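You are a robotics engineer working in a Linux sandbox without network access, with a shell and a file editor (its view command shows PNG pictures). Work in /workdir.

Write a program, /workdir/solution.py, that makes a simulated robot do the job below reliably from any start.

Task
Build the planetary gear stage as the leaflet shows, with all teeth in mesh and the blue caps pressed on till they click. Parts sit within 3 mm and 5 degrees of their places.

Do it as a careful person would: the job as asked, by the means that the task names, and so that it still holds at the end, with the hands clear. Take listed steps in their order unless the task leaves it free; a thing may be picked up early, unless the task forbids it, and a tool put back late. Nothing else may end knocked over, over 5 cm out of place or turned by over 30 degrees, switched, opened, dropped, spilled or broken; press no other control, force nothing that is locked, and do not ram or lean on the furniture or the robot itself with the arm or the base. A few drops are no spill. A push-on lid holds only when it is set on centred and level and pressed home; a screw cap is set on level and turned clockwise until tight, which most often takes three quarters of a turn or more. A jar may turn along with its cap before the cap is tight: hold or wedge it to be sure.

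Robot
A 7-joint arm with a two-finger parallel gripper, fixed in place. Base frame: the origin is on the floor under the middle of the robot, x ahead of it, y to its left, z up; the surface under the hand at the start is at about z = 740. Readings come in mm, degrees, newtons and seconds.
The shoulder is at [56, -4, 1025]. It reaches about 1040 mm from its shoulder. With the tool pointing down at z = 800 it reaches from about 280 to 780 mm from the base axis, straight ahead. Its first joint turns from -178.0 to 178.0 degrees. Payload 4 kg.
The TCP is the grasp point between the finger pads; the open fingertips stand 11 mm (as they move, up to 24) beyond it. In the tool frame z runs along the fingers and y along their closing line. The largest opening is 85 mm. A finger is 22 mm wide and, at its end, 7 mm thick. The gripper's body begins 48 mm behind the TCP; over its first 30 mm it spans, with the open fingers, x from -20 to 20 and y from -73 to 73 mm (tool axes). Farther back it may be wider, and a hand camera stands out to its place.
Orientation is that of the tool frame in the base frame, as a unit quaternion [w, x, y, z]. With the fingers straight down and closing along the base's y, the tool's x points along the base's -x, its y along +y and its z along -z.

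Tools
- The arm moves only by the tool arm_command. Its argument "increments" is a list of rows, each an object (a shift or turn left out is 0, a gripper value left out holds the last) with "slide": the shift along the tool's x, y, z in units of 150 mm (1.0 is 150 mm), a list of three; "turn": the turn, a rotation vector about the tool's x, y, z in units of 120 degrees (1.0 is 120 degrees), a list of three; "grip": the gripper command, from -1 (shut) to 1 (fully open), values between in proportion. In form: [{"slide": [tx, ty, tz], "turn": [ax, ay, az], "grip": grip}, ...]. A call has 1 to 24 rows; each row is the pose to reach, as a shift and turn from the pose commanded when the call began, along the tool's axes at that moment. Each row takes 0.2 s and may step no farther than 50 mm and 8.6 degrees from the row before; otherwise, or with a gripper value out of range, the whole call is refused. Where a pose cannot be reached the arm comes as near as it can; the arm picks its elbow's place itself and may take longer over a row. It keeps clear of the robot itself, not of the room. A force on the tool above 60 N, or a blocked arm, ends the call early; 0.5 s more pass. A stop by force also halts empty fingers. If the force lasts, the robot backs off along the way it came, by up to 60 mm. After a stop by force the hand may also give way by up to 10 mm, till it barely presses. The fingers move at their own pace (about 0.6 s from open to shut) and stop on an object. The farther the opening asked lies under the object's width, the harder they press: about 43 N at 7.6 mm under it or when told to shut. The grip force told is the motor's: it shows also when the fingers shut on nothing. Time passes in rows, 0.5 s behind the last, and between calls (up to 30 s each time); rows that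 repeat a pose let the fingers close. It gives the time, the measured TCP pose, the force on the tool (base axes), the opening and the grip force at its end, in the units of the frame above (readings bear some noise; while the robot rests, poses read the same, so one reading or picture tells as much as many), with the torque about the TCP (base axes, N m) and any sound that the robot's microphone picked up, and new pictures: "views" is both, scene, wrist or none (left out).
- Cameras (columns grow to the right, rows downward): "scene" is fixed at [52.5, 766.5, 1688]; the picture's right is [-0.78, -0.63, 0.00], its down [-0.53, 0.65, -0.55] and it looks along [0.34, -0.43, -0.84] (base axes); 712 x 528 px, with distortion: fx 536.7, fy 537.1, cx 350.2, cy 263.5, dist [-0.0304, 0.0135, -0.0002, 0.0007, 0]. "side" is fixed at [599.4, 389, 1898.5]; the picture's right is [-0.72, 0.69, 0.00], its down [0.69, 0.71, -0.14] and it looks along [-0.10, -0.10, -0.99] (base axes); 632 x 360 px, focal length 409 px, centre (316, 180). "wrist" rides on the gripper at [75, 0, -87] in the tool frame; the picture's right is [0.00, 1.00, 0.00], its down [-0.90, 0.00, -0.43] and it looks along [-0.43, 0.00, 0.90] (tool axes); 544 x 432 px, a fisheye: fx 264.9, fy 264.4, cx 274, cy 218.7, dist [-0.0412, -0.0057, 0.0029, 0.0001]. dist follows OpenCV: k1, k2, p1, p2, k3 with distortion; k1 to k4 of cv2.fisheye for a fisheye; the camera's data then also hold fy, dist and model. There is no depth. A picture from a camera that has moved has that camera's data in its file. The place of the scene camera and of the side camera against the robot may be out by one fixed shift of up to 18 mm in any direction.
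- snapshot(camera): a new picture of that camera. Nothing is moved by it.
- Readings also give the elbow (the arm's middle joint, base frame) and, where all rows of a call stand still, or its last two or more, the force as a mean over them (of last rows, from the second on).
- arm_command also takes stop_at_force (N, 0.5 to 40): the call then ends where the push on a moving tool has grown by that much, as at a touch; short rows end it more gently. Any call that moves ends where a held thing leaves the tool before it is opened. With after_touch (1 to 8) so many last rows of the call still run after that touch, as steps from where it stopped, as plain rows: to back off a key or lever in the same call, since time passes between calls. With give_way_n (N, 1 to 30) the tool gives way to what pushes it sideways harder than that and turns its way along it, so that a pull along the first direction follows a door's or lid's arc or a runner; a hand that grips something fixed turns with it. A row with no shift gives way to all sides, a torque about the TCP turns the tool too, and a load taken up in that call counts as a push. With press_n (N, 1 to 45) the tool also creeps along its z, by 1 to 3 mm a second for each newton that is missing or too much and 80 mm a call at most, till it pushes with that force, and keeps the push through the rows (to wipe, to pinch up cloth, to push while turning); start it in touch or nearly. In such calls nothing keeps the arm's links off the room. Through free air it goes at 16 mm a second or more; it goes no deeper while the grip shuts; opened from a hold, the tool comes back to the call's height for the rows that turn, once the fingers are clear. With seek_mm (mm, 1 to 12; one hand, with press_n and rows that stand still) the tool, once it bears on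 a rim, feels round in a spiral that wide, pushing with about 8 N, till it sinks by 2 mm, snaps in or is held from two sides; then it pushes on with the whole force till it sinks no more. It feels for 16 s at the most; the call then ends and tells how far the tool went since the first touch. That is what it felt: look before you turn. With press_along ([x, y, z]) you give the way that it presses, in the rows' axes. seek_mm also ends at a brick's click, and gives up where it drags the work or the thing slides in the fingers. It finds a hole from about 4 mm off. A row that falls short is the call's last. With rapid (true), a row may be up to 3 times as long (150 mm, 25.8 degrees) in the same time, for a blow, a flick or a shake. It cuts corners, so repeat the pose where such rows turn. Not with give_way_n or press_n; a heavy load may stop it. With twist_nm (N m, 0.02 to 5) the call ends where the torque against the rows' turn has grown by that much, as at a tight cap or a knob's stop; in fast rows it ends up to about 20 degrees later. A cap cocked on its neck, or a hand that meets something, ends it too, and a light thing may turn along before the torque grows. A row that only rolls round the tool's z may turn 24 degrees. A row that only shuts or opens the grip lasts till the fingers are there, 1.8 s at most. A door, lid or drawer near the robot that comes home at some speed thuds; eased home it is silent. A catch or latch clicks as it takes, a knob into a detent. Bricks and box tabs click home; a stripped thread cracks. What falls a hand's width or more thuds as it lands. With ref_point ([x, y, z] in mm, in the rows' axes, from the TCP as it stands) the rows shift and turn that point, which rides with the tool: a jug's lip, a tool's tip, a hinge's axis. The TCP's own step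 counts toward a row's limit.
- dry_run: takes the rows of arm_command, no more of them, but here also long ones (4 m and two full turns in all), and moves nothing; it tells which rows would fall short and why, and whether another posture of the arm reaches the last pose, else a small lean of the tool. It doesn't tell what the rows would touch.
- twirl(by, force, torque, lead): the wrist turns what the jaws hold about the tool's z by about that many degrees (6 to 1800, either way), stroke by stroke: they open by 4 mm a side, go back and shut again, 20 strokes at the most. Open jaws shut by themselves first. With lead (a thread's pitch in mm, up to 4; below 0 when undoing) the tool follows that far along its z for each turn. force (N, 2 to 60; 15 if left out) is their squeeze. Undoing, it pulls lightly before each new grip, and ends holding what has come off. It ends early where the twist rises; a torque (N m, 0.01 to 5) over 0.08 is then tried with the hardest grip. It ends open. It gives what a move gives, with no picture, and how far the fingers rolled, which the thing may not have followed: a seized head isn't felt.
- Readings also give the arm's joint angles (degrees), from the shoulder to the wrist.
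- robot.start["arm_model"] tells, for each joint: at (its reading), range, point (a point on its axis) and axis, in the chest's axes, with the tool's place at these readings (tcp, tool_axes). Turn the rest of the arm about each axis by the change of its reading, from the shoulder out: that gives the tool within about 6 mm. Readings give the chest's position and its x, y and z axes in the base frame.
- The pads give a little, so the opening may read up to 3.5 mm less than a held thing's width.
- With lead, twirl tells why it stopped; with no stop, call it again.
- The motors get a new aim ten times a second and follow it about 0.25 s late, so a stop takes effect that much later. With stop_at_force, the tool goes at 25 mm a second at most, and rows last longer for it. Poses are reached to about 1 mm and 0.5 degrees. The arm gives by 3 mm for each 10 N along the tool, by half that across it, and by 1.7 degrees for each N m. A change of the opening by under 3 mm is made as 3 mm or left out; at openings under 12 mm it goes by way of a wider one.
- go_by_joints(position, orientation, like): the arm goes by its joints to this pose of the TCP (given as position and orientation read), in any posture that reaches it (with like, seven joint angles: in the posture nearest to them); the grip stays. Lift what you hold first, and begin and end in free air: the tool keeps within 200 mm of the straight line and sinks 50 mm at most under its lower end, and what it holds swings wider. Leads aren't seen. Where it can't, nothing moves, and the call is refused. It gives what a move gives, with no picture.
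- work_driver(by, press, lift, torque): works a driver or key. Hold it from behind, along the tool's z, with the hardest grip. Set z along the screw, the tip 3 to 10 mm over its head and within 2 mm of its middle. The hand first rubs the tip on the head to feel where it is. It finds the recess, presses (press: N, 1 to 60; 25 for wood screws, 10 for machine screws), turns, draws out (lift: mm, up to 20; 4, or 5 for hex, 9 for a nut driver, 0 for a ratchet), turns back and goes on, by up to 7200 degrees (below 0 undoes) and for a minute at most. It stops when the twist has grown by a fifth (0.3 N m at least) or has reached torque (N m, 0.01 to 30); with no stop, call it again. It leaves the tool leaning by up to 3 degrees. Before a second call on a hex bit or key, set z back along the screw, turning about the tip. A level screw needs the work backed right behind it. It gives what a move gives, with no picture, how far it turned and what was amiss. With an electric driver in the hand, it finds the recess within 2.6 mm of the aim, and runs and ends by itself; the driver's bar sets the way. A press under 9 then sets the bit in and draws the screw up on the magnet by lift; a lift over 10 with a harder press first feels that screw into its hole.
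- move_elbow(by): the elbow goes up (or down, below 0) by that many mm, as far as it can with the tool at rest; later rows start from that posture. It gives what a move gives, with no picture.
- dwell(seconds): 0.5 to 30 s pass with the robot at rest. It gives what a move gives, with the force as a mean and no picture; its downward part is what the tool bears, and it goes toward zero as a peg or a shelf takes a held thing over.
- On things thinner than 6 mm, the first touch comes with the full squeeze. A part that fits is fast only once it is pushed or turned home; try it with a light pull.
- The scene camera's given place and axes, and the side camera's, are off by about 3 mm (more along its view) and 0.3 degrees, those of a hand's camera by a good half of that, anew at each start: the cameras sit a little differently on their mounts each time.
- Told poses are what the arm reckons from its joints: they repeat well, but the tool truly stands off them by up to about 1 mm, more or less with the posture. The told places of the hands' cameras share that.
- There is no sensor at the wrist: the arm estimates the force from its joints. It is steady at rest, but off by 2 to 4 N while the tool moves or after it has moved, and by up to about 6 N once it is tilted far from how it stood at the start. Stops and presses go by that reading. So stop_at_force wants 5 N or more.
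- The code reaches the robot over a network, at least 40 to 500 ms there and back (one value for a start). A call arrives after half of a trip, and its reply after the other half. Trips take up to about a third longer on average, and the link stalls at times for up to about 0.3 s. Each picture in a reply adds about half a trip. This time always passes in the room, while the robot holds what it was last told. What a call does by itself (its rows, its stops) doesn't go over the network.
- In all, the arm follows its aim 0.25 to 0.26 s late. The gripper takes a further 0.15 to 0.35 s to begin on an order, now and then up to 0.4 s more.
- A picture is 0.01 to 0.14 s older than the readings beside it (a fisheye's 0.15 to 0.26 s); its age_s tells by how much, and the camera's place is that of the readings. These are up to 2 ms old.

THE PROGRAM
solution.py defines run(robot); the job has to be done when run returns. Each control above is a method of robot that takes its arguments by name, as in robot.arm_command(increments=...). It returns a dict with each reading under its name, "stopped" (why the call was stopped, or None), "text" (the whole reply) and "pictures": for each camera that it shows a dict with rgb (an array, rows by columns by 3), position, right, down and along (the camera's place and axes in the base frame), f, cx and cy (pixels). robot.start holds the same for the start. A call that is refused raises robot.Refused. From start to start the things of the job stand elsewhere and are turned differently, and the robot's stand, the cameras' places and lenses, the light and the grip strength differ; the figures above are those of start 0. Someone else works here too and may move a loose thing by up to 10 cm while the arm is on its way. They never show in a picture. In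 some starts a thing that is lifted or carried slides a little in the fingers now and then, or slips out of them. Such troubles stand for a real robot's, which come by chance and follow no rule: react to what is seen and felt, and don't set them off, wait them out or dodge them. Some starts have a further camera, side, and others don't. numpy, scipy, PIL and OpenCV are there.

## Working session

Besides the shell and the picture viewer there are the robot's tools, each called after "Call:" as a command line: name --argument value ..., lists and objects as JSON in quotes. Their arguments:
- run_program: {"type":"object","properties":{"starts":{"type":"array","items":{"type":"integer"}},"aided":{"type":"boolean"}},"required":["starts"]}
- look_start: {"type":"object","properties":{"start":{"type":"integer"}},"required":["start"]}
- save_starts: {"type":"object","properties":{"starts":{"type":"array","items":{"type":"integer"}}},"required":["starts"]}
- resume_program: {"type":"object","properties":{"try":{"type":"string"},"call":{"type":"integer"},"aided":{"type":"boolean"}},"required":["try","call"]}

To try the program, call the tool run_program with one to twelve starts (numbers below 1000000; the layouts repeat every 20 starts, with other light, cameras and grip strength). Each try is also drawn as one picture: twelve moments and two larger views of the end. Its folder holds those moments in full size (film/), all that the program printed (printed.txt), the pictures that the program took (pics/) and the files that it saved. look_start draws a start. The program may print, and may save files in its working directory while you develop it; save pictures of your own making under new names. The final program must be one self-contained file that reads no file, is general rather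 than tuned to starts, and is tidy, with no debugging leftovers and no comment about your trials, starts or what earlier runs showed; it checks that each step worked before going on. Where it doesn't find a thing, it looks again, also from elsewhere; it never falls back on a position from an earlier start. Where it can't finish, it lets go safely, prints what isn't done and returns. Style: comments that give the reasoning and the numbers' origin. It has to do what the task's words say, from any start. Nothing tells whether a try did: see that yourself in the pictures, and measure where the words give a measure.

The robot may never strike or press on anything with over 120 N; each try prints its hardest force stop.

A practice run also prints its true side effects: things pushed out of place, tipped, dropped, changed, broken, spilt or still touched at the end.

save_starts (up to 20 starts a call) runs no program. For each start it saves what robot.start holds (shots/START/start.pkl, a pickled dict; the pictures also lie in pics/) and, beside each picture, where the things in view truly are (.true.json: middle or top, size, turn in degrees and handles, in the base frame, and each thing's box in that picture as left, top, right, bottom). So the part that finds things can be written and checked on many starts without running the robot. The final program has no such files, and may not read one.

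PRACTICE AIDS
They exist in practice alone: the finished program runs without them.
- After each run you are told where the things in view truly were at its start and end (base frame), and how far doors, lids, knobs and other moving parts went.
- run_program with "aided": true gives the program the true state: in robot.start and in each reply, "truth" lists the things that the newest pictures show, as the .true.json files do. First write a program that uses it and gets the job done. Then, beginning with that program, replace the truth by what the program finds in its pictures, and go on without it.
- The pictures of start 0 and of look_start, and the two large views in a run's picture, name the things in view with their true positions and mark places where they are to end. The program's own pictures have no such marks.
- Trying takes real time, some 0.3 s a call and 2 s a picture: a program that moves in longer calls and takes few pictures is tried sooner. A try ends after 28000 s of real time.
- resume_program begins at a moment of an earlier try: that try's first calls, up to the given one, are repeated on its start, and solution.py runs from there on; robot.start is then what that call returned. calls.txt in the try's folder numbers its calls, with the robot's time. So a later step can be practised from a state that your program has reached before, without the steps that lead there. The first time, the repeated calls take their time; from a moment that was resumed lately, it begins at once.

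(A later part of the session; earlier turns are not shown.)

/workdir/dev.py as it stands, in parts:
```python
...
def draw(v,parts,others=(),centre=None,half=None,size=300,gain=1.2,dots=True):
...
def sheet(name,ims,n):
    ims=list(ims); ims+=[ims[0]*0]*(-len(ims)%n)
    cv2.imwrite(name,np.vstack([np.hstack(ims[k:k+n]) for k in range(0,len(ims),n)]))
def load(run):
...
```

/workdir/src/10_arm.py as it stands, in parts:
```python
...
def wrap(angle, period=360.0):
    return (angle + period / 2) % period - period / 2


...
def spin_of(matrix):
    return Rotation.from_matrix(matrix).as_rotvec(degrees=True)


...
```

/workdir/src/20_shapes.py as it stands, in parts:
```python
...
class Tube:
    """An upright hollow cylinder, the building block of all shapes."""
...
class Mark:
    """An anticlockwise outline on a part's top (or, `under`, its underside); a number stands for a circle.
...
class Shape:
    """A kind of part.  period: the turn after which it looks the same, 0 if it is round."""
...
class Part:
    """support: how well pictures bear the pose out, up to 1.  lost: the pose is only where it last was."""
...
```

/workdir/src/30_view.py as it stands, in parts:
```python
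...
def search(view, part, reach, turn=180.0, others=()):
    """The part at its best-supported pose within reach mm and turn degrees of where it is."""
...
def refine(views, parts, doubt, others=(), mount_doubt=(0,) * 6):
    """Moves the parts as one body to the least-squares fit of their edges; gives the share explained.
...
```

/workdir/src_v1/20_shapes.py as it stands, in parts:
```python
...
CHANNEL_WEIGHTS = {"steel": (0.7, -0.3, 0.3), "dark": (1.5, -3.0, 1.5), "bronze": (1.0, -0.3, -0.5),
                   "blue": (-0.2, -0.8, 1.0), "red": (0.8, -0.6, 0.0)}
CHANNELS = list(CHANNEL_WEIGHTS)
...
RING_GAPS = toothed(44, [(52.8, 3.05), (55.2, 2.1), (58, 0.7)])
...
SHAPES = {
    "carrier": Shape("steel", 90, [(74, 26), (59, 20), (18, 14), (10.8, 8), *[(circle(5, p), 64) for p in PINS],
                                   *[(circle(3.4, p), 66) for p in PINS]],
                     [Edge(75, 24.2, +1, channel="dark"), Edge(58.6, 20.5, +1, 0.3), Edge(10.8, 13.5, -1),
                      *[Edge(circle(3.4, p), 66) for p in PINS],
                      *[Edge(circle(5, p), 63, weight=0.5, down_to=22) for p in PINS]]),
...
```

```bash
cd /workdir; cat probes/carry.py; head -c 5000 runs/012_start11/log.txt; cat o2.py
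```

```text
NAMES={'planet carrier':'carrier','sealed bearing':'bearing','sun gear':'sun','bronze planet bush':'bush','planet gear':'planet','ring gear':'ring','carrier plate':'plate','coupling hub':'hub','red coupling star':'star','blue pin cap':'cap'}
def things(reply):
    t = reply.get("truth") or []
    return t["things"] if isinstance(t, dict) else t
def build(robot):
    b = Builder(robot); arm = b.arm
    T = [t for t in things(robot.start) if t["name"] in NAMES]
    car = np.array([t for t in T if t["name"] == "planet carrier"][0]["centre"])
    arm.raise_elbow(polar(420, bearing_of(arm.p), 1000))
    order = ["bearing", "sun", "bush", "planet", "ring", "plate", "cap", "hub", "star"]
    T = sorted([t for t in T if NAMES[t["name"]] in order], key=lambda t: order.index(NAMES[t["name"]]))
    n = 0
    def near(t, at):
        return min([u for u in things(arm.reply) if u["name"] == t["name"]], key=lambda u: np.linalg.norm(np.array(u["centre"][:2]) - at[:2]), default=None)
    for t in T * 3:
        if t["tilt"] > 5: continue
        kind = NAMES[t["name"]]; grip = RELAY_GRIPS[kind]
        pose = upright([*t["centre"][:2], 740])
        h = bearing_of(pose.p)
        if kind == "star": h = h + wrap(t["yaw"] + 30 + 90 - h, 60)
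        p = grasp_point(pose, grip, h, 0)
        if not reachable(p + UP * 118, h, 0): continue
        up = raised(p, p[2] + 118)
        arm.go((raised(arm.aim_p, max(arm.aim_p[2], 890)), arm.heading, 0), (up, h, 0), (p + UP * 35, h, 0), opening=min(85, grip.width + 16))
        if b.lower(p, h, 0, 8, step=9): log("blocked", kind); continue
        arm.send([(arm.aim_p, arm.aim_R)], 0)
        if abs(arm.opening + 1 - grip.width) > 4: log("missed", kind, arm.opening); continue
        t0, w0 = arm.reply["clock"], arm.opening; n += 1
        hand = Pose(arm.p, arm.R).inverse() @ Pose(t["centre"])
        over = raised(p + (car - pose.p), up[2])
        if not reachable(over, h, 0): over = polar(640, bearing_of(over), over[2])
        lost = False
        for name, stop in (("rise", (up, h, 0)), ("travel", (over, bearing_of(over), 0)), ("back", (up, h, 0)), ("near", (p + UP * 25, h, 0))):
            r = arm.go(stop, look=name == "near")
            at = Pose(arm.p, arm.R).place(hand.p)
            if r["stopped"] or abs(arm.opening - w0) > 1 or r.get("heard"):
                log("EVENT", n, kind, name, f"dt {r['clock'] - t0:.1f} w {w0} {arm.opening} up {arm.p[2] - p[2]:.0f} far {np.linalg.norm((arm.p - p)[:2]):.0f}", (r["stopped"] or "")[:45], r.get("heard"))
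                if arm.opening < w0 - 5:
                    lost = True
                    arm.go((raised(at - 75 * towards(arm.heading), 900), arm.heading, 0), opening=85, look=True)
                    keep(b.view(), "drop", [Part(kind, upright(raised(at, 740)))])
                    u = near(t, at)
                    if u: log("   FELL", np.array(u["centre"]) - [at[0], at[1], 740], "tilt", u["tilt"]); t.update(u)
                    break
        if not lost:
            u = near(t, at)
            d = arm.R.T @ (np.array(u["centre"]) - at) if u else None
            log("SLID" if u and (abs(d[2]) > 2 or u["tilt"] > 2) else "ok", n, kind, d, u and u["tilt"], u and wrap(u["yaw"] - t["yaw"]))
            b.lower(p - UP, h, 0, 8, step=9)
            if u: t["centre"] = [u["centre"][0], u["centre"][1], t["centre"][2]]; t["yaw"] = u["yaw"]
            arm.send([(arm.aim_p, arm.aim_R)], min(85, grip.width + 16))
    log("EVENT done", n, arm.reply["clock"])
  lower [ 0.2   0.1  -0.42] [-0.1  0.9 -0.5] None 
ok 1 bearing [ 0.05 -0.19 -0.7 ] 1 0.0
  lower [0.5  0.   0.98] [-0.2 -0.8  0.3] None 
  lower [-0.4   0.    0.08] [-1.6  1.5 -1.5] None 
EVENT 2 bearing rise dt 1.3 w 34.8 0.0 up 119 far 1 stopped in row 3: the held thing left the too None
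   FELL [-6.94  6.19  5.  ] tilt 0
  lower [-0.7 -0.1 -0.3] [ 0.8  0.5 -0.9] None 
ok 3 sun [-0.69  0.17 -0.1 ] 0 0.0
  lower [-0.1  0.4  0.8] [ 0.   0.  -0.9] None 
  lower [-0.3  0.5 -0.5] [0.4 0.6 0.7] None 
ok 4 bush [-0.74 -0.93 -0.5 ] 0 -1.0
  lower [0.4 0.  0.3] [-0.5  0.4 -1.8] None 
  lower [-0.1 -1.  -0.4] [-2.1  0.4  0.4] None 
ok 5 bush [ 0.53  1.04 -0.29] 0 0.0
  lower [-0.4 -0.6  1.1] [-1.6 -0.7  2.8] None 
  lower [-0.1  0.2 -0.7] [ 0.7  1.3 -1.2] None 
ok 6 bush [ 0.2  -0.58  0.2 ] 0 5.0
  lower [ 0.1 -0.4  0.9] [-1.8  0.7 -0.3] None 
  lower [ 0.6  0.5 -0.1] [-1.   0.5 -1.3] None 
SLID 7 planet [-0.04  0.42  2.2 ] 0 0.0
  lower [0.5 0.5 3.3] [ 0.1 -2.2  4.7] None 
  lower [ 0.3 -0.2 -0.6] [-1.6 -0.6 -0.2] None 
ok 8 planet [ 0.1   0.19 -0.1 ] 0 1.0
  lower [0.1 0.4 0.5] [-1.2 -0.1  0.1] None 
  lower [ 0.4  0.  -0.6] [-1.6  1.4  0. ] None 
ok 9 planet [ 0.15  0.4  -0.1 ] 0 0.0
  lower [0.2 0.1 0.9] [ 0.1  0.8 -0.3] None 
  lower [-0.11 -0.11 -0.1 ] [-1.1  0.3 -0.9] None 
EVENT 10 ring travel dt 2.3 w 13.2 0.0 up 118 far 32 stopped in row 1: the held thing left the too None
   FELL [23.16 -4.12  8.  ] tilt 0
  lower [ 0.   0.4 -0.2] [-1.8  1.3 -0.3] None 
ok 11 plate [ 0.96 -0.47 -0.4 ] 0 -1.0
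  lower [-0.3  0.   0.8] [-0.9  0.5  1. ] None 
  lower [ 0.4   0.2  -0.75] [-0.3  0.5 -2.2] None 
ok 12 hub [-0.64 -0.05 -1.  ] 0 -1.0
  lower [-0.4  -0.4   0.75] [-1.2  0.1 -0.3] None 
  lower [ 0.2  -0.4   0.15] [-1.2  0.6 -1.4] None 
ok 13 star [-0.14  0.62 -0.3 ] 1 1.0
  lower [0.4  0.4  0.85] [-1.3 -0.8  2.7] None 
  lower [-0.1   1.   -1.42] [-1.6  0.2 -0.5] None 
EVENT 14 bearing rise dt 1.5 w 34.8 23.6 up 118 far 0 stopped in row 3: the held thing left the too None
   FELL [ 11.32 -17.18   5.  ] tilt 0
  lower [ 0.2  -0.5  -0.22] [ 0.1  0.2 -0.5] None 
ok 15 bearing [-0.09 -0.12 -0.3 ] 0 0.0
  lower [-0.7   0.    0.58] [-2.   0.1 -2.1] None 
  lower [-0.1 -0.7  0. ] [-1.5  1.4 -0.1] None 
ok 16 sun [ 0.26 -0.15  0.2 ] 0 0.0
  lower [0.5 0.3 1. ] [-0.6 -0.6  0.4] None 
  lower [ 0.3 -0.2 -1.1] [-1.7 -0.9 -0.7] None 
ok 17 bush [-0.11 -0.34 -0.4 ] 0 0.0
  lower [ 0.3 -0.2  1.2] [-0.9 -1.5  2.9] None 
  lower [0.1 0.4 0.1] [-0.6  0.  -2.3] None 
ok 18 bush [-0.79 -0.55 -0.1 ] 0 1.0
  lower [-0.1  0.3  0.5] [ 0.1 -0.1  3.5] None 
  lower [-0.1  0.3 -0.3] [-1.5  2.4  1.5] None 
ok 19 bush [-0.19 -0.03 -0.6 ] 0 1.0
  lower [ 0.  -0.9  0.8] [-1.6  1.2  0.1] None 
  lower [ 0.1  0.3 -0.5] [ 0.   0.5 -0.8] None 
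SLID 20 planet [-0.75  0.43  3.3 ] 0 0.0
  lower [0.6 0.4 3.4] [ 0.6 -0.6  3.5] None 
  lower [-0.1  0.3 -0.7] [-1.9  0.5 -1.3] None 
ok 21 planet [0.04 0.05 0.  ] 0 0.0
  lower [ 0.2 -0.2  0.8] [ 0.5  2.3 -1.3] None 
  lower [-0.6  0.6 -0.7] [-0.3  0.9 -1.4] None 
ok 22 planet [ 0.57 -0.51  0.  ] 0 0.0
  lower [-0.4  0.   0.7] [-2.3  1.9 -1.1] None 
  lower [ 0.14 -0.18  0.1 ] [-1.2  0.3 -0.9] None 
SLID 23 ring [-1.92  2.17 13.39] 11 3.0
  lower [ 0.64 -1.18  4.9 ] [-0.9 -1.  -3.9] stopped in row 3: the force on the tool changed by as much as was asked; the commanded pose now lies on the row's line, as far along as the tool got 
  lower [-0.4  0.8 -0.9] [-0.7  0.9 -0.6] None 
ok 24 plate [-0.34 -0.57  0.2 ] 0 1.0
  lower [0.3 0.4 0.8] [-1.8  1.8 -1.3] None 
  lower [ 0.4  -0.2  -0.55] [-1.3 -0.1 -0.3] None 
ok 25 hub [ 0.66  0.31 -0.2 ] 0 1.0
  lower [0.7  0.1  0.85] [1.4 1.2 0.2] None 
  lower [ 0.   -0.6  -0.45] [-0.9  1.  -0.5] None 
ok 26 star [ 0.45  0.55 -0.8 ] 1 -1.0
  lower [ 0.   -0.4   0.55] [-0.2  1.6 -0.2] None 
  lower [-0.2  -0.1   0.28] [-0.6  1.3 -0.3] None 
ok 27 bearing [ 0.29  0.34 -0.3 ] 0 0.0
  lower [0.3  0.2  1.18] [-0.1  1.5  1.5] None 
  lower [ 0.4  -0.4  -0.72] [-0.3 -0.3 -2.5] None 
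ok 28 bearing [ 0.52  1.35 -0.8 ] 0 1.0
  lower [-0.5  -0.1  -0.02] [-1.5  0.6  0. ] None 
  lower [-0.4 -0.3 -0.2] [-0.6  0.9 -1.1] None 
EVENT 29 sun back dt 5.0 w 14.4 0.0 up 118 far 1 stopped in row 5: the held thing left the too thud
   FELL [ 47.04 -34.84  14.  ] tilt 102
  lower [-0.1  0.1 -0.4] [-0.5  0.9 -1.2] None 
ok 30 bush [0.21 0.22 0.1 ] 0 -1.0
  lower [0.1 0.3 1. ] [-2.   2.6  1.1] None 
  lower [ 0.2 -0.2 -0.1] [-0.1  1.4 -1.4] None 
ok 31 bush [ 0.06  0.12 -0.5 ] 0 0.0
  lower [-0.1 -0.5  0.7] [0.2 0.9 1.3] None 
  lower [ 0.2 -0.3 -0.5] [-2.3  2.3 -0.7] None 
ok 32 bush [ 0.68  0.51 -0.6 ] 0 0.0
  lower [0.4 0.1 1.2] [-1.8  1.6  0.8] None 
  lower [-0.5 -0.5 -1. ] [ 0.1  1.4 -2.4] None 
ok 33 planet [-0.4  0.4  0.1] 0 0.0
  lower [-0.2  0.   0. ] [ 0.6  3.  -0.6] None 
  lower [-0.5 -0.4 -0.6] [-0.6  0.8 -1.7] None 
EVENT 34 planet rise dt 1.3 w 44.4 32.8 up 118 far 0 stopped in row 3: the held thing left the too None
   FELL [-10.97   2.59  12.  ] tilt 0
  lower [ 0.5 -0.5 -0.5] [from dev import *
V=load('008_start8')+load('008_start14')
pick=[min(V,key=lambda v:abs(v.opening-o)+0.01*k) for k,o in enumerate((85,45,35,25.5,15.6,21.6))]
ims=[]
for v in pick:
    px=np.stack(np.meshgrid(*(np.arange(n,dtype=float) for n in v.size)),-1)
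    m=v.shows(v.camera.p+300*v.rays(px),0).astype(np.uint8)
    im=np.ascontiguousarray((255*(v.rgb[...,::-1]/255)**0.6).astype(np.uint8))
    im[(m-cv2.erode(m,np.ones((3,3))))>0]=(0,0,255)
    ims.append(cv2.resize(im[180:,100:450],None,fx=1.7,fy=1.7))
sheet('v/a.png',ims,3)
```

```bash
cd /workdir; for d in runs/011_* runs/012_*; do echo $d; grep -h "EVENT\|SLID\|FELL" $d/log.txt | sed 's/stopped in row/@/; s/the held thing left the too/left/' | tr '\n' ' ' | sed 's/EVENT/\nE/g; s/SLID/\nS/g' | tr -s ' '; echo; done
```

```text
runs/011_start0

E done 12 223.2 
runs/011_start1

E done 10 169.8 
runs/011_start11

E done 12 214.8 
runs/011_start2

E done 14 271.5 
runs/011_start3

E 13 star back dt 8.7 w 39.5 0.0 up 111 far 143 tocar 369 @ 11: leftl; the commanded pose is now the measured one thud 
runs/011_start31

E done 12 231.5 
runs/011_start5

E done 12 212.9 
runs/011_start6

E 1 bearing rise dt 1.4 w 34.4 23.2 up 119 far 1 tocar 374 @ 3: leftl; the commanded pose is now the measured one None FELL [-4.77 6.85 5. ] tilt 0 
E 6 planet rise dt 1.5 w 25.5 0.0 up 108 far 0 tocar 370 @ 3: leftl; the commanded pose is now the measured one None FELL [34.15 80.63 12. ] tilt 0 FELL [-136.85 59.63 12. ] tilt 0 FELL [ 1.15 -0.37 12. ] tilt 0 
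E done 9 145.8 
runs/012_start11

E 2 bearing rise dt 1.3 w 34.8 0.0 up 119 far 1 @ 3: left None FELL [-6.94 6.19 5. ] tilt 0 
S 7 planet [-0.04 0.42 2.2 ] 0 0.0 
E 10 ring travel dt 2.3 w 13.2 0.0 up 118 far 32 @ 1: left None FELL [23.16 -4.12 8. ] tilt 0 
E 14 bearing rise dt 1.5 w 34.8 23.6 up 118 far 0 @ 3: left None FELL [ 11.32 -17.18 5. ] tilt 0 
S 20 planet [-0.75 0.43 3.3 ] 0 0.0 
S 23 ring [-1.92 2.17 13.39] 11 3.0 
E 29 sun back dt 5.0 w 14.4 0.0 up 118 far 1 @ 5: left thud FELL [ 47.04 -34.84 14. ] tilt 102 
E 34 planet rise dt 1.3 w 44.4 32.8 up 118 far 0 @ 3: left None FELL [-10.97 2.59 12. ] tilt 0 
S 36 ring [-0.72 -1.28 3.26] 2 0.0 
E done 39 659.4 
runs/012_start23

E 5 bush travel dt 3.3 w 15.8 0.0 up 118 far 215 @ 6: left thud FELL [-81.83 -2.02 15. ] tilt 0 
E 14 bearing rise dt 1.5 w 33.8 23.0 up 118 far 0 @ 3: left None FELL [-1.28 9.82 5. ] tilt 0 
E 27 bearing rise dt 1.4 w 34.9 23.8 up 118 far 1 @ 3: left None FELL [-9.61 5.58 5. ] tilt 0 
E 29 sun near dt 7.2 w 14.4 0.0 up 25 far 0 @ 5: left None FELL [-0.22 -0.62 38. ] tilt 0 
S 33 planet [-0.22 0.14 5.2 ] 1 -2.0 
E done 39 718.9 
runs/012_start26

E 5 planet rise dt 1.4 w 44.4 33.7 up 119 far 1 @ 3: left None FELL [-21.54 9.12 12. ] tilt 0 
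E 9 star travel dt 2.8 w 39.6 8.8 up 118 far 141 @ 5: left thud FELL [ 32.01 -55.34 6. ] tilt 0 
E 14 planet travel dt 2.5 w 44.0 28.4 up 118 far 132 @ 4: left thud FELL [-54.56 -37.9 12. ] tilt 0 
E 27 star back dt 4.5 w 39.6 28.4 up 118 far 1 @ 4: left thud FELL [ 1.87 -12.14 6. ] tilt 0 
E done 27 436.0 
runs/012_start3

S 3 sun [0.83 0.16 4.1 ] 0 -1.0 
S 5 bush [ 0.27 0.4 13.3 ] 1 10.0 
S 13 star [-0.63 -0.47 3.2 ] 0 -5.0 
E 15 bearing travel dt 2.7 w 34.7 23.5 up 117 far 190 @ 5: left thud FELL [-50.22 68. 5. ] tilt 180 
S 23 ring [-0.7 0.45 6.62] 4 0.0 
S 27 bearing [0.36 1.02 2.5 ] 0 -2.0 
E 36 plate rise dt 1.3 w 43.7 0.0 up 116 far 1 @ 3: left None FELL [1.48 1.42 9. ] tilt 0 
E 38 star near dt 9.7 w 39.5 0.0 up 27 far 1 @ 4: left thud FELL [-0.82 -1.37 6. ] tilt 0 
E done 38 677.4 
runs/012_start6

S 4 bush [-0.52 0.43 12.4 ] 2 9.0 
E 7 plate rise dt 1.8 w 44.0 33.3 up 118 far 0 @ 3: left None FELL [-0.41 -1.33 9. ] tilt 0 
S 12 bush [-0.14 -0.96 2.1 ] 0 -2.0 
E 14 planet rise dt 1.4 w 44.5 26.0 up 117 far 1 @ 3: left None FELL [-3.63 4.11 12. ] tilt 0 
E 17 hub travel dt 3.1 w 40.0 0.0 up 118 far 157 @ 5: left thud FELL [ 7. -59.66 14. ] tilt 0 
E 24 planet rise dt 1.5 w 44.0 1.7 up 118 far 1 @ 3: left None FELL [-11.4 2.33 12. ] tilt 0 
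E done 27 475.4 
```

```bash
cd /workdir; ls shots/11 shots/11/pics; python -c "
import json
t=json.load(open('shots/11/pics/000_scene.true.json'))
t=t['things'] if isinstance(t,dict) else t
for x in t[:4]: print(x)
print([x['name'] for x in t])
"; cat runs/012_start11/printed.txt | cut -c1-400 | head -20; python -c "
import pickle
s=pickle.load(open('shots/11/start.pkl','rb')); print(s.keys()); print({k:v for k,v in s['pictures']['wrist'].items() if k!='rgb'})"
```

```text
shots/11:
pics
start.pkl

shots/11/pics:
000_scene.json
000_scene.png
000_scene.true.json
000_side.json
000_side.png
000_side.true.json
000_wrist.json
000_wrist.png
000_wrist.true.json
{'name': 'planet carrier', 'centre': [488.0, 307.0, 773.0], 'size': [150.0, 150.0, 66.0], 'yaw': 147.0, 'tilt': 0, 'foot_top_z': [740.0, 806.0], 'box': [327, 221, 419, 298]}
{'name': 'sealed bearing', 'centre': [433.0, 178.0, 745.0], 'size': [35.0, 35.0, 11.0], 'yaw': -8.0, 'tilt': 0, 'foot_top_z': [740.0, 751.0], 'box': [446, 268, 468, 288]}
{'name': 'sealed bearing', 'centre': [609.0, 378.0, 745.0], 'size': [35.0, 35.0, 11.0], 'yaw': 67.0, 'tilt': 0, 'foot_top_z': [740.0, 751.0], 'box': [311, 211, 330, 228]}
{'name': 'sun gear', 'centre': [527.0, 109.0, 778.0], 'size': [34.0, 34.0, 75.0], 'yaw': -5.0, 'tilt': 0, 'foot_top_z': [740.0, 815.0], 'box': [472, 201, 493, 240]}
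['planet carrier', 'sealed bearing', 'sealed bearing', 'sun gear', 'bronze planet bush', 'planet gear', 'bronze planet bush', 'planet gear', 'bronze planet bush', 'planet gear', 'bronze planet bush', 'planet gear', 'ring gear', 'carrier plate', 'coupling hub', 'red coupling star']
dict_keys(['stopped', 'text', 'clock', 'position', 'orientation', 'force', 'wrist_torque', 'gripper_width', 'gripper_force', 'joint angles', 'elbow', 'chest position', 'chest axes', 'pictures', 'arm_model'])
{'position': array([ 446.3,  158.3, 1085.3]), 'right': array([ 8.e-04,  1.e+00, -6.e-04]), 'down': array([ 9.020e-01, -5.000e-04,  4.319e-01]), 'along': array([ 4.319e-01, -8.000e-04, -9.020e-01]), 'f': 264.9, 'cx': 274.0, 'cy': 218.7, 'fy': 264.4, 'dist': array([-0.0412, -0.0057,  0.0029,  0.0001]), 'model': 'fisheye', 'age_s': 0.184}
```

```bash
cd /workdir; export OMP_NUM_THREADS=1 OPENBLAS_NUM_THREADS=1 UPTO=3; cat > q1.py <<'E'
from dev import *
ims=[]
for r in ('012_start11','012_start23','012_start3'):
    for v in load(r):
        if v.tag=='drop':
            im=np.ascontiguousarray(v.rgb[...,::-1]).astype(np.uint8)
            if v.parts[0].kind in('sun','bush','star'): ims.append(im[:330])
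print(len(ims))
sheet('v/a.png',ims[:4],2)
E
python q1.py
```

```text
4
```

View /workdir/v/a.png

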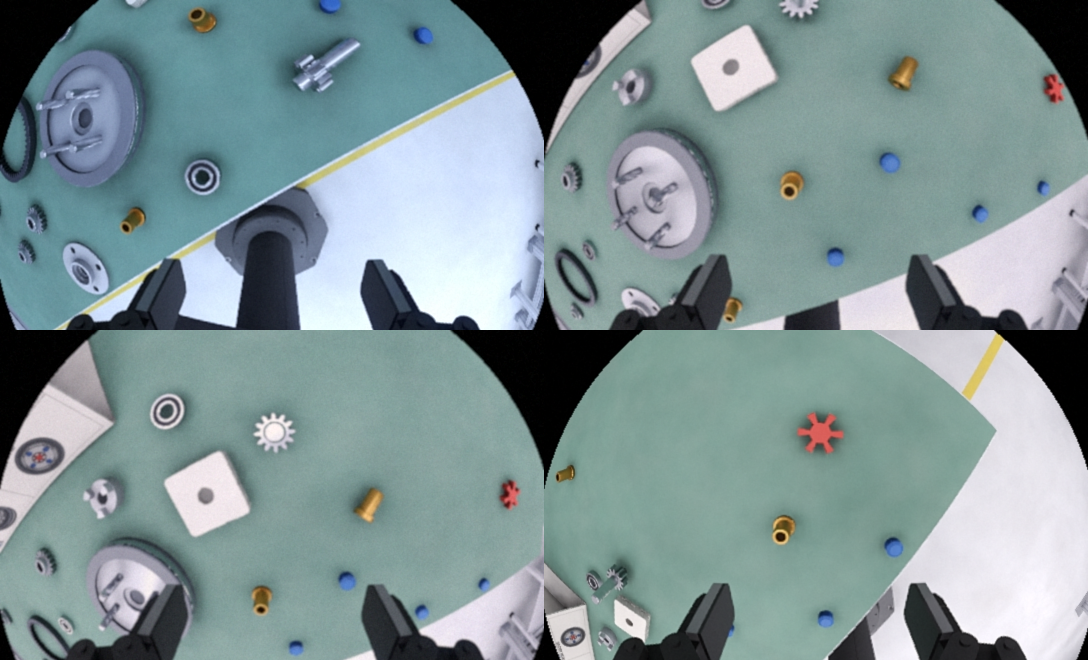

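```bash
cd /workdir; export OMP_NUM_THREADS=1 OPENBLAS_NUM_THREADS=1 UPTO=3; cat > q2.py <<'E'
from dev import *
CHANNEL_WEIGHTS['shade']=(0,-1,0); CHANNELS.append('shade')
var={'chroma':[Mark(66,15.7,+1),Mark(RING_GAPS,15.7,-1)],
 'shade':[Mark(66,15.7,+1,channel='shade'),Mark(RING_GAPS,15.7,-1,channel='shade')],
 'teeth':[Mark(RING_GAPS,15.7,-1,channel='shade')],
 'rim':[Mark(66,15.7,+1,channel='shade')],
 'teeth0':[Mark(RING_GAPS,15.7,0,channel='shade')],}
ims=[]
for r in ('010_start4','010_start8','010_start16','010_start17','008_start14'):
    for v in load(r):
        R=[p for p in v.parts if p.kind=='ring']
        if not R or v.tag not in('held','pick','inspect') or (v.tag=='inspect' and v.parts[-1].kind!='ring'): continue
        oth=[p for p in v.parts+v.others if p.kind!='ring']
        s=''
        for n,m in var.items():
            SHAPES['ring']=Shape('dark',360/44,[Tube(53,66,0,16)],m)
            f=search(v,Part('ring',R[0].pose),2.5,180,oth); sh=refine([v],[f],(2,2,0,0,0,4),oth)
            s+=f' | {n} {f.support:.2f} {sh:.2f} {f.pose.p[:2]-R[0].pose.p[:2]} {wrap(f.pose.yaw-R[0].pose.yaw,360/44):.1f}'
            if n=='shade' and r in('010_start4','010_start16') and v.tag!='pick' : ims.append(draw(v,[f],oth,size=500,gain=1.5))
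        print(r[4:],v.tag,s)
sheet('v/a.png',ims[:4],2)
E
python q2.py
```

```text
start4 pick  | chroma 0.90 0.96 [-0.  0.] -0.0 | shade 0.28 0.57 [ 0.07 -0.12] 4.1 | teeth 0.21 0.52 [-0.04 -0.11] 4.1 | rim 0.49 0.64 [ 0.14 -0.12] 2.2 | teeth0 0.82 0.90 [-0.03 -0.05] -0.0
start4 pick  | chroma 0.85 0.93 [-0.19  0.11] 0.0 | shade 0.20 0.25 [2.72 2.07] -0.6 | teeth 0.08 0.24 [-0.04 -0.24] -4.0 | rim 0.55 0.64 [0.64 0.83] 1.6 | teeth0 0.73 0.79 [-0.32  0.13] -0.0
start4 held  | chroma 0.47 0.26 [ 0.   -1.67] -1.0 | shade 0.23 0.31 [ 1.57 -3.86] -3.8 | teeth -0.02 0.13 [ 3.43 -2.87] -2.4 | rim 0.66 0.62 [ 1.62 -3.92] 0.2 | teeth0 0.58 0.42 [ 0.92 -0.44] -0.6
start4 inspect  | chroma 0.44 0.42 [ 0.17 -0.35] 0.0 | shade 0.10 0.28 [ 0.23 -0.77] 4.1 | teeth 0.03 0.28 [ 0.3  -0.83] -4.1 | rim 0.21 0.30 [ 0.69 -1.39] -4.0 | teeth0 0.78 0.72 [ 0.15 -0.39] -0.0
start8 pick  | chroma 0.90 0.92 [-0. -0.] -0.0 | shade 0.27 0.46 [ 0.09 -0.12] 3.9 | teeth 0.21 0.42 [-0.02 -0.27] 3.9 | rim 0.41 0.54 [0.68 0.1 ] 0.0 | teeth0 0.77 0.88 [ 0.   -0.08] -0.0
start8 pick  | chroma 0.93 0.91 [0.01 0.05] 0.0 | shade 0.09 0.16 [3.09 2.3 ] -0.6 | teeth 0.13 0.25 [-0.03 -0.05] -3.9 | rim 0.21 0.21 [3.48 2.17] 3.5 | teeth0 0.81 0.82 [-0.1   0.08] 0.1
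start8 held  | chroma 0.43 0.36 [0.62 0.82] -2.4 | shade 0.21 0.23 [ 1.61 -1.7 ] 1.8 | teeth -0.01 0.12 [0.8  0.83] 0.8 | rim 0.66 0.56 [ 3.1 -2.6] -0.6 | teeth0 0.47 0.41 [1.09 1.3 ] -2.1
start8 inspect  | chroma 0.41 0.47 [-0.08  0.71] -0.0 | shade 0.17 0.30 [-1.09  0.94] 4.0 | teeth 0.04 0.25 [-0.16  0.34] 3.1 | rim 0.43 0.41 [0.32 2.14] -3.1 | teeth0 0.68 0.76 [-0.1   0.68] 0.0
start16 pick  | chroma 0.92 0.94 [-0. -0.] 0.0 | shade 0.32 0.56 [ 0.13 -0.11] 4.0 | teeth 0.24 0.47 [-0.07 -0.17] 4.0 | rim 0.52 0.66 [ 0.31 -0.06] 3.1 | teeth0 0.85 0.90 [-0.01 -0.  ] -0.0
start16 pick  | chroma 0.86 0.90 [-0.26  0.19] -0.1 | shade 0.22 0.42 [0.38 0.46] -3.9 | teeth 0.08 0.25 [-0.25  0.26] -3.9 | rim 0.58 0.72 [0.5  0.54] -2.4 | teeth0 0.76 0.82 [-0.37  0.27] -0.1
start16 held  | chroma 0.28 0.24 [ 1.93 -3.16] 3.2 | shade 0.14 0.23 [ 3.23 -2.76] -2.1 | teeth -0.03 0.13 [-2.44 -3.09] -3.8 | rim 0.63 0.46 [ 3.25 -2.67] 1.8 | teeth0 0.44 0.29 [ 1.54 -3.01] 3.1
start16 inspect  | chroma 0.50 0.47 [-0.12  0.54] 0.0 | shade 0.11 0.30 [-0.22  0.25] 3.8 | teeth 0.05 0.25 [ 0.33 -0.06] 4.1 | rim 0.27 0.35 [-0.49  0.44] -0.0 | teeth0 0.81 0.76 [-0.11  0.53] -0.0
start17 pick  | chroma 0.93 0.96 [-0.  0.] 0.0 | shade 0.30 0.47 [ 0.11 -0.09] 4.1 | teeth 0.25 0.41 [-0.06 -0.18] 4.0 | rim 0.48 0.57 [0.36 0.01] -2.0 | teeth0 0.85 0.90 [-0.05 -0.03] -0.0
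start17 pick  | chroma 0.90 0.90 [-0.08  0.07] 0.0 | shade 0.21 0.37 [0.41 0.7 ] -3.2 | teeth 0.12 0.22 [-0.16 -0.21] 4.1 | rim 0.51 0.54 [0.56 0.88] 1.6 | teeth0 0.82 0.85 [-0.17  0.04] -0.0
start17 held  | chroma 0.29 0.29 [-0.05  1.41] -2.6 | shade 0.12 0.19 [0.46 1.88] 0.4 | teeth 0.01 0.13 [1.1  2.78] 1.0 | rim 0.32 0.15 [1.58 1.65] 1.6 | teeth0 0.51 0.42 [0.01 2.21] -2.7
start17 inspect  | chroma 0.52 0.49 [ 0.19 -0.83] -0.0 | shade 0.17 0.33 [ 0.49 -0.99] 3.4 | teeth 0.04 0.25 [-0.17 -1.09] 4.0 | rim 0.42 0.45 [ 0.46 -0.99] 2.1 | teeth0 0.86 0.80 [ 0.21 -0.8 ] -0.0
```

View /workdir/v/a.png

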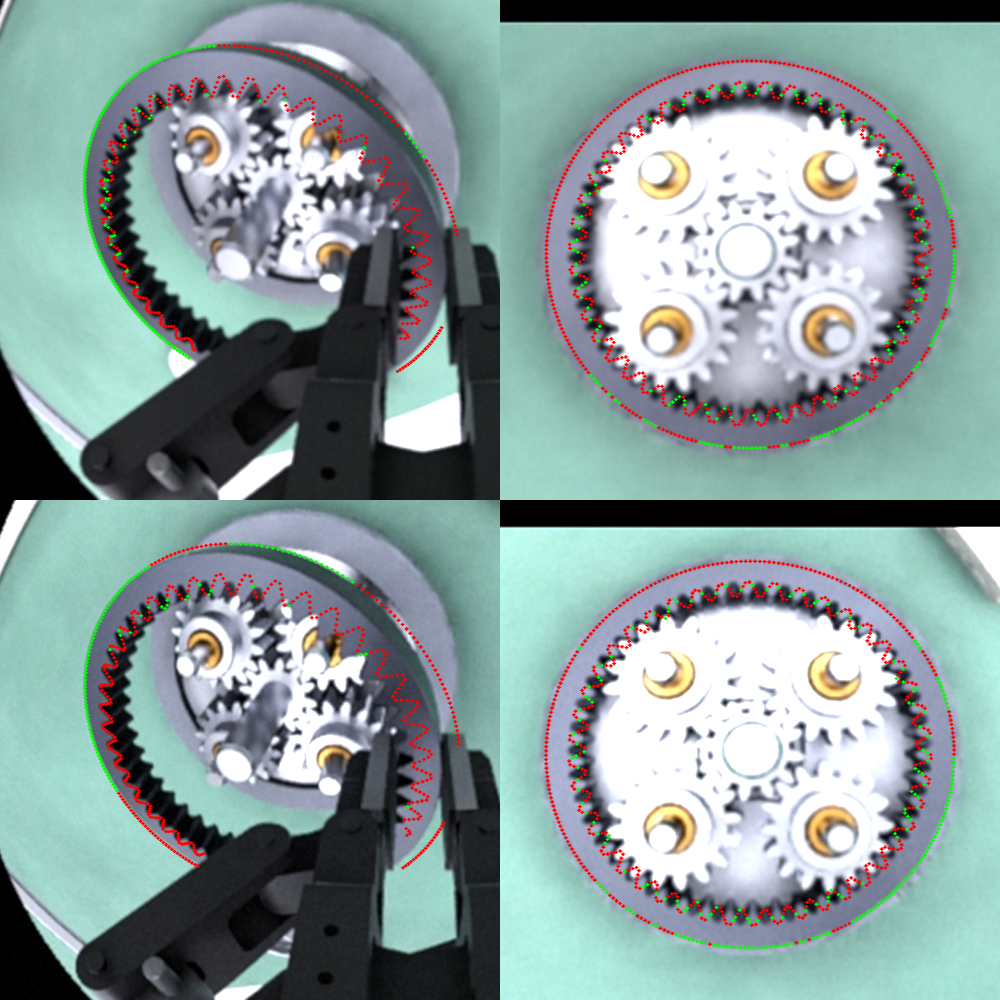

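```bash
cd /workdir; export OMP_NUM_THREADS=1 OPENBLAS_NUM_THREADS=1 UPTO=3; cat > q2.py <<'E'
from dev import *
CHANNEL_WEIGHTS['light']=(0.3,0.4,0.3); CHANNELS.append('light')
var={'a':[Mark(66,15.7,+1),Mark(RING_GAPS,15.7,0,channel='light')],
 'b':[Mark(66,15.7,0,channel='light'),Mark(RING_GAPS,15.7,0,channel='light')],
 'c':[Mark(66,15.7,0,channel='steel'),Mark(RING_GAPS,15.7,0,channel='steel')],
 'd':[Mark(66,15.7,0),Mark(RING_GAPS,15.7,0)],}
ims=[]
for r in ('010_start4','010_start8','010_start16','010_start17','008_start14'):
    for v in load(r):
        R=[p for p in v.parts if p.kind=='ring']
        if not R or v.tag not in('held','pick','inspect') or (v.tag=='inspect' and v.parts[-1].kind!='ring'): continue
        oth=[p for p in v.parts+v.others if p.kind!='ring']
        s=''
        for n,m in var.items():
            SHAPES['ring']=Shape('dark',360/44,[Tube(53,66,0,16)],m)
            f=search(v,Part('ring',R[0].pose),2.5,180,oth); sh=refine([v],[f],(2,2,3,3,3,4) if v.tag=='held' else (2,2,0,0,0,4),oth)
            s+=f' | {n} {f.support:.2f} {sh:.2f}'
            if v.tag=='held': s+=f' {(f.pose.p-R[0].pose.p)@v.tool.R} {spin_of(f.pose.R@R[0].pose.R.T)@v.tool.R}'
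            if n=='c' and v.tag=='held' : ims.append(draw(v,[f],oth,size=500,gain=1.5))
        print(r[4:],v.tag,s)
sheet('v/a.png',ims[:4],2)
E
python q2.py | tr -s ' '
```

```text
start4 pick | a 0.90 0.94 | b 0.73 0.84 | c 0.66 0.70 | d 0.90 0.96
start4 pick | a 0.82 0.87 | b 0.70 0.73 | c 0.62 0.67 | d 0.85 0.93
start4 held | a 0.58 0.83 [-0.45 0.89 1.8 ] [-1.54 -0.54 -0.5 ] | b 0.58 0.80 [-0.14 1. 1.33] [-1.49 -0.52 -0.42] | c 0.49 0.55 [-0.06 3.01 0.04] [-0.84 0.93 1.29] | d 0.52 0.56 [ 0.16 3.43 -0.68] [-1.84 0.91 0.94]
start4 inspect | a 0.65 0.44 | b 0.66 0.67 | c 0.60 0.64 | d 0.57 0.45
start8 pick | a 0.88 0.90 | b 0.65 0.76 | c 0.65 0.69 | d 0.90 0.92
start8 pick | a 0.90 0.88 | b 0.74 0.76 | c 0.78 0.82 | d 0.93 0.91
start8 held | a 0.56 0.79 [ 0.83 -0.53 1.3 ] [-1.69 0.59 1.34] | b 0.56 0.48 [1.65 1.56 0.25] [-0.4 1.23 2.5 ] | c 0.49 0.48 [1.67 1.64 0.1 ] [-0.51 1.21 2.52] | d 0.52 0.76 [ 0.88 -0.53 1.2 ] [-1.6 0.67 1.41]
start8 inspect | a 0.53 0.50 | b 0.60 0.61 | c 0.53 0.63 | d 0.48 0.50
start16 pick | a 0.92 0.92 | b 0.70 0.77 | c 0.66 0.66 | d 0.92 0.94
start16 pick | a 0.82 0.88 | b 0.70 0.78 | c 0.59 0.62 | d 0.86 0.90
start16 held | a 0.46 0.36 [ 0.69 -1.78 1.17] [-0.37 0.19 -3.39] | b 0.49 0.40 [2.76 2.66 0.54] [-0.02 1.06 3.44] | c 0.43 0.41 [3. 2.8 0.66] [0.2 0.86 3.33] | d 0.44 0.38 [2.14 2.93 1.12] [ 1.37 1.82 -3.19]
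start16 inspect | a 0.65 0.47 | b 0.68 0.65 | c 0.64 0.66 | d 0.63 0.50
start17 pick | a 0.91 0.94 | b 0.70 0.77 | c 0.68 0.68 | d 0.93 0.96
start17 pick | a 0.86 0.90 | b 0.72 0.79 | c 0.66 0.68 | d 0.90 0.90
start17 held | a 0.45 0.43 [ 0.55 -0.5 -0. ] [ 0.06 -1.47 1.5 ] | b 0.46 0.37 [ 0.7 -0.18 -0.22] [ 0.04 -0.82 1.36] | c 0.40 0.36 [ 0.6 -0.28 -0.13] [ 0.03 -1.05 1.4 ] | d 0.47 0.49 [ 0.85 -0.52 1.24] [-0.96 -0.87 1.85]
start17 inspect | a 0.70 0.49 | b 0.68 0.68 | c 0.62 0.64 | d 0.61 0.50
```

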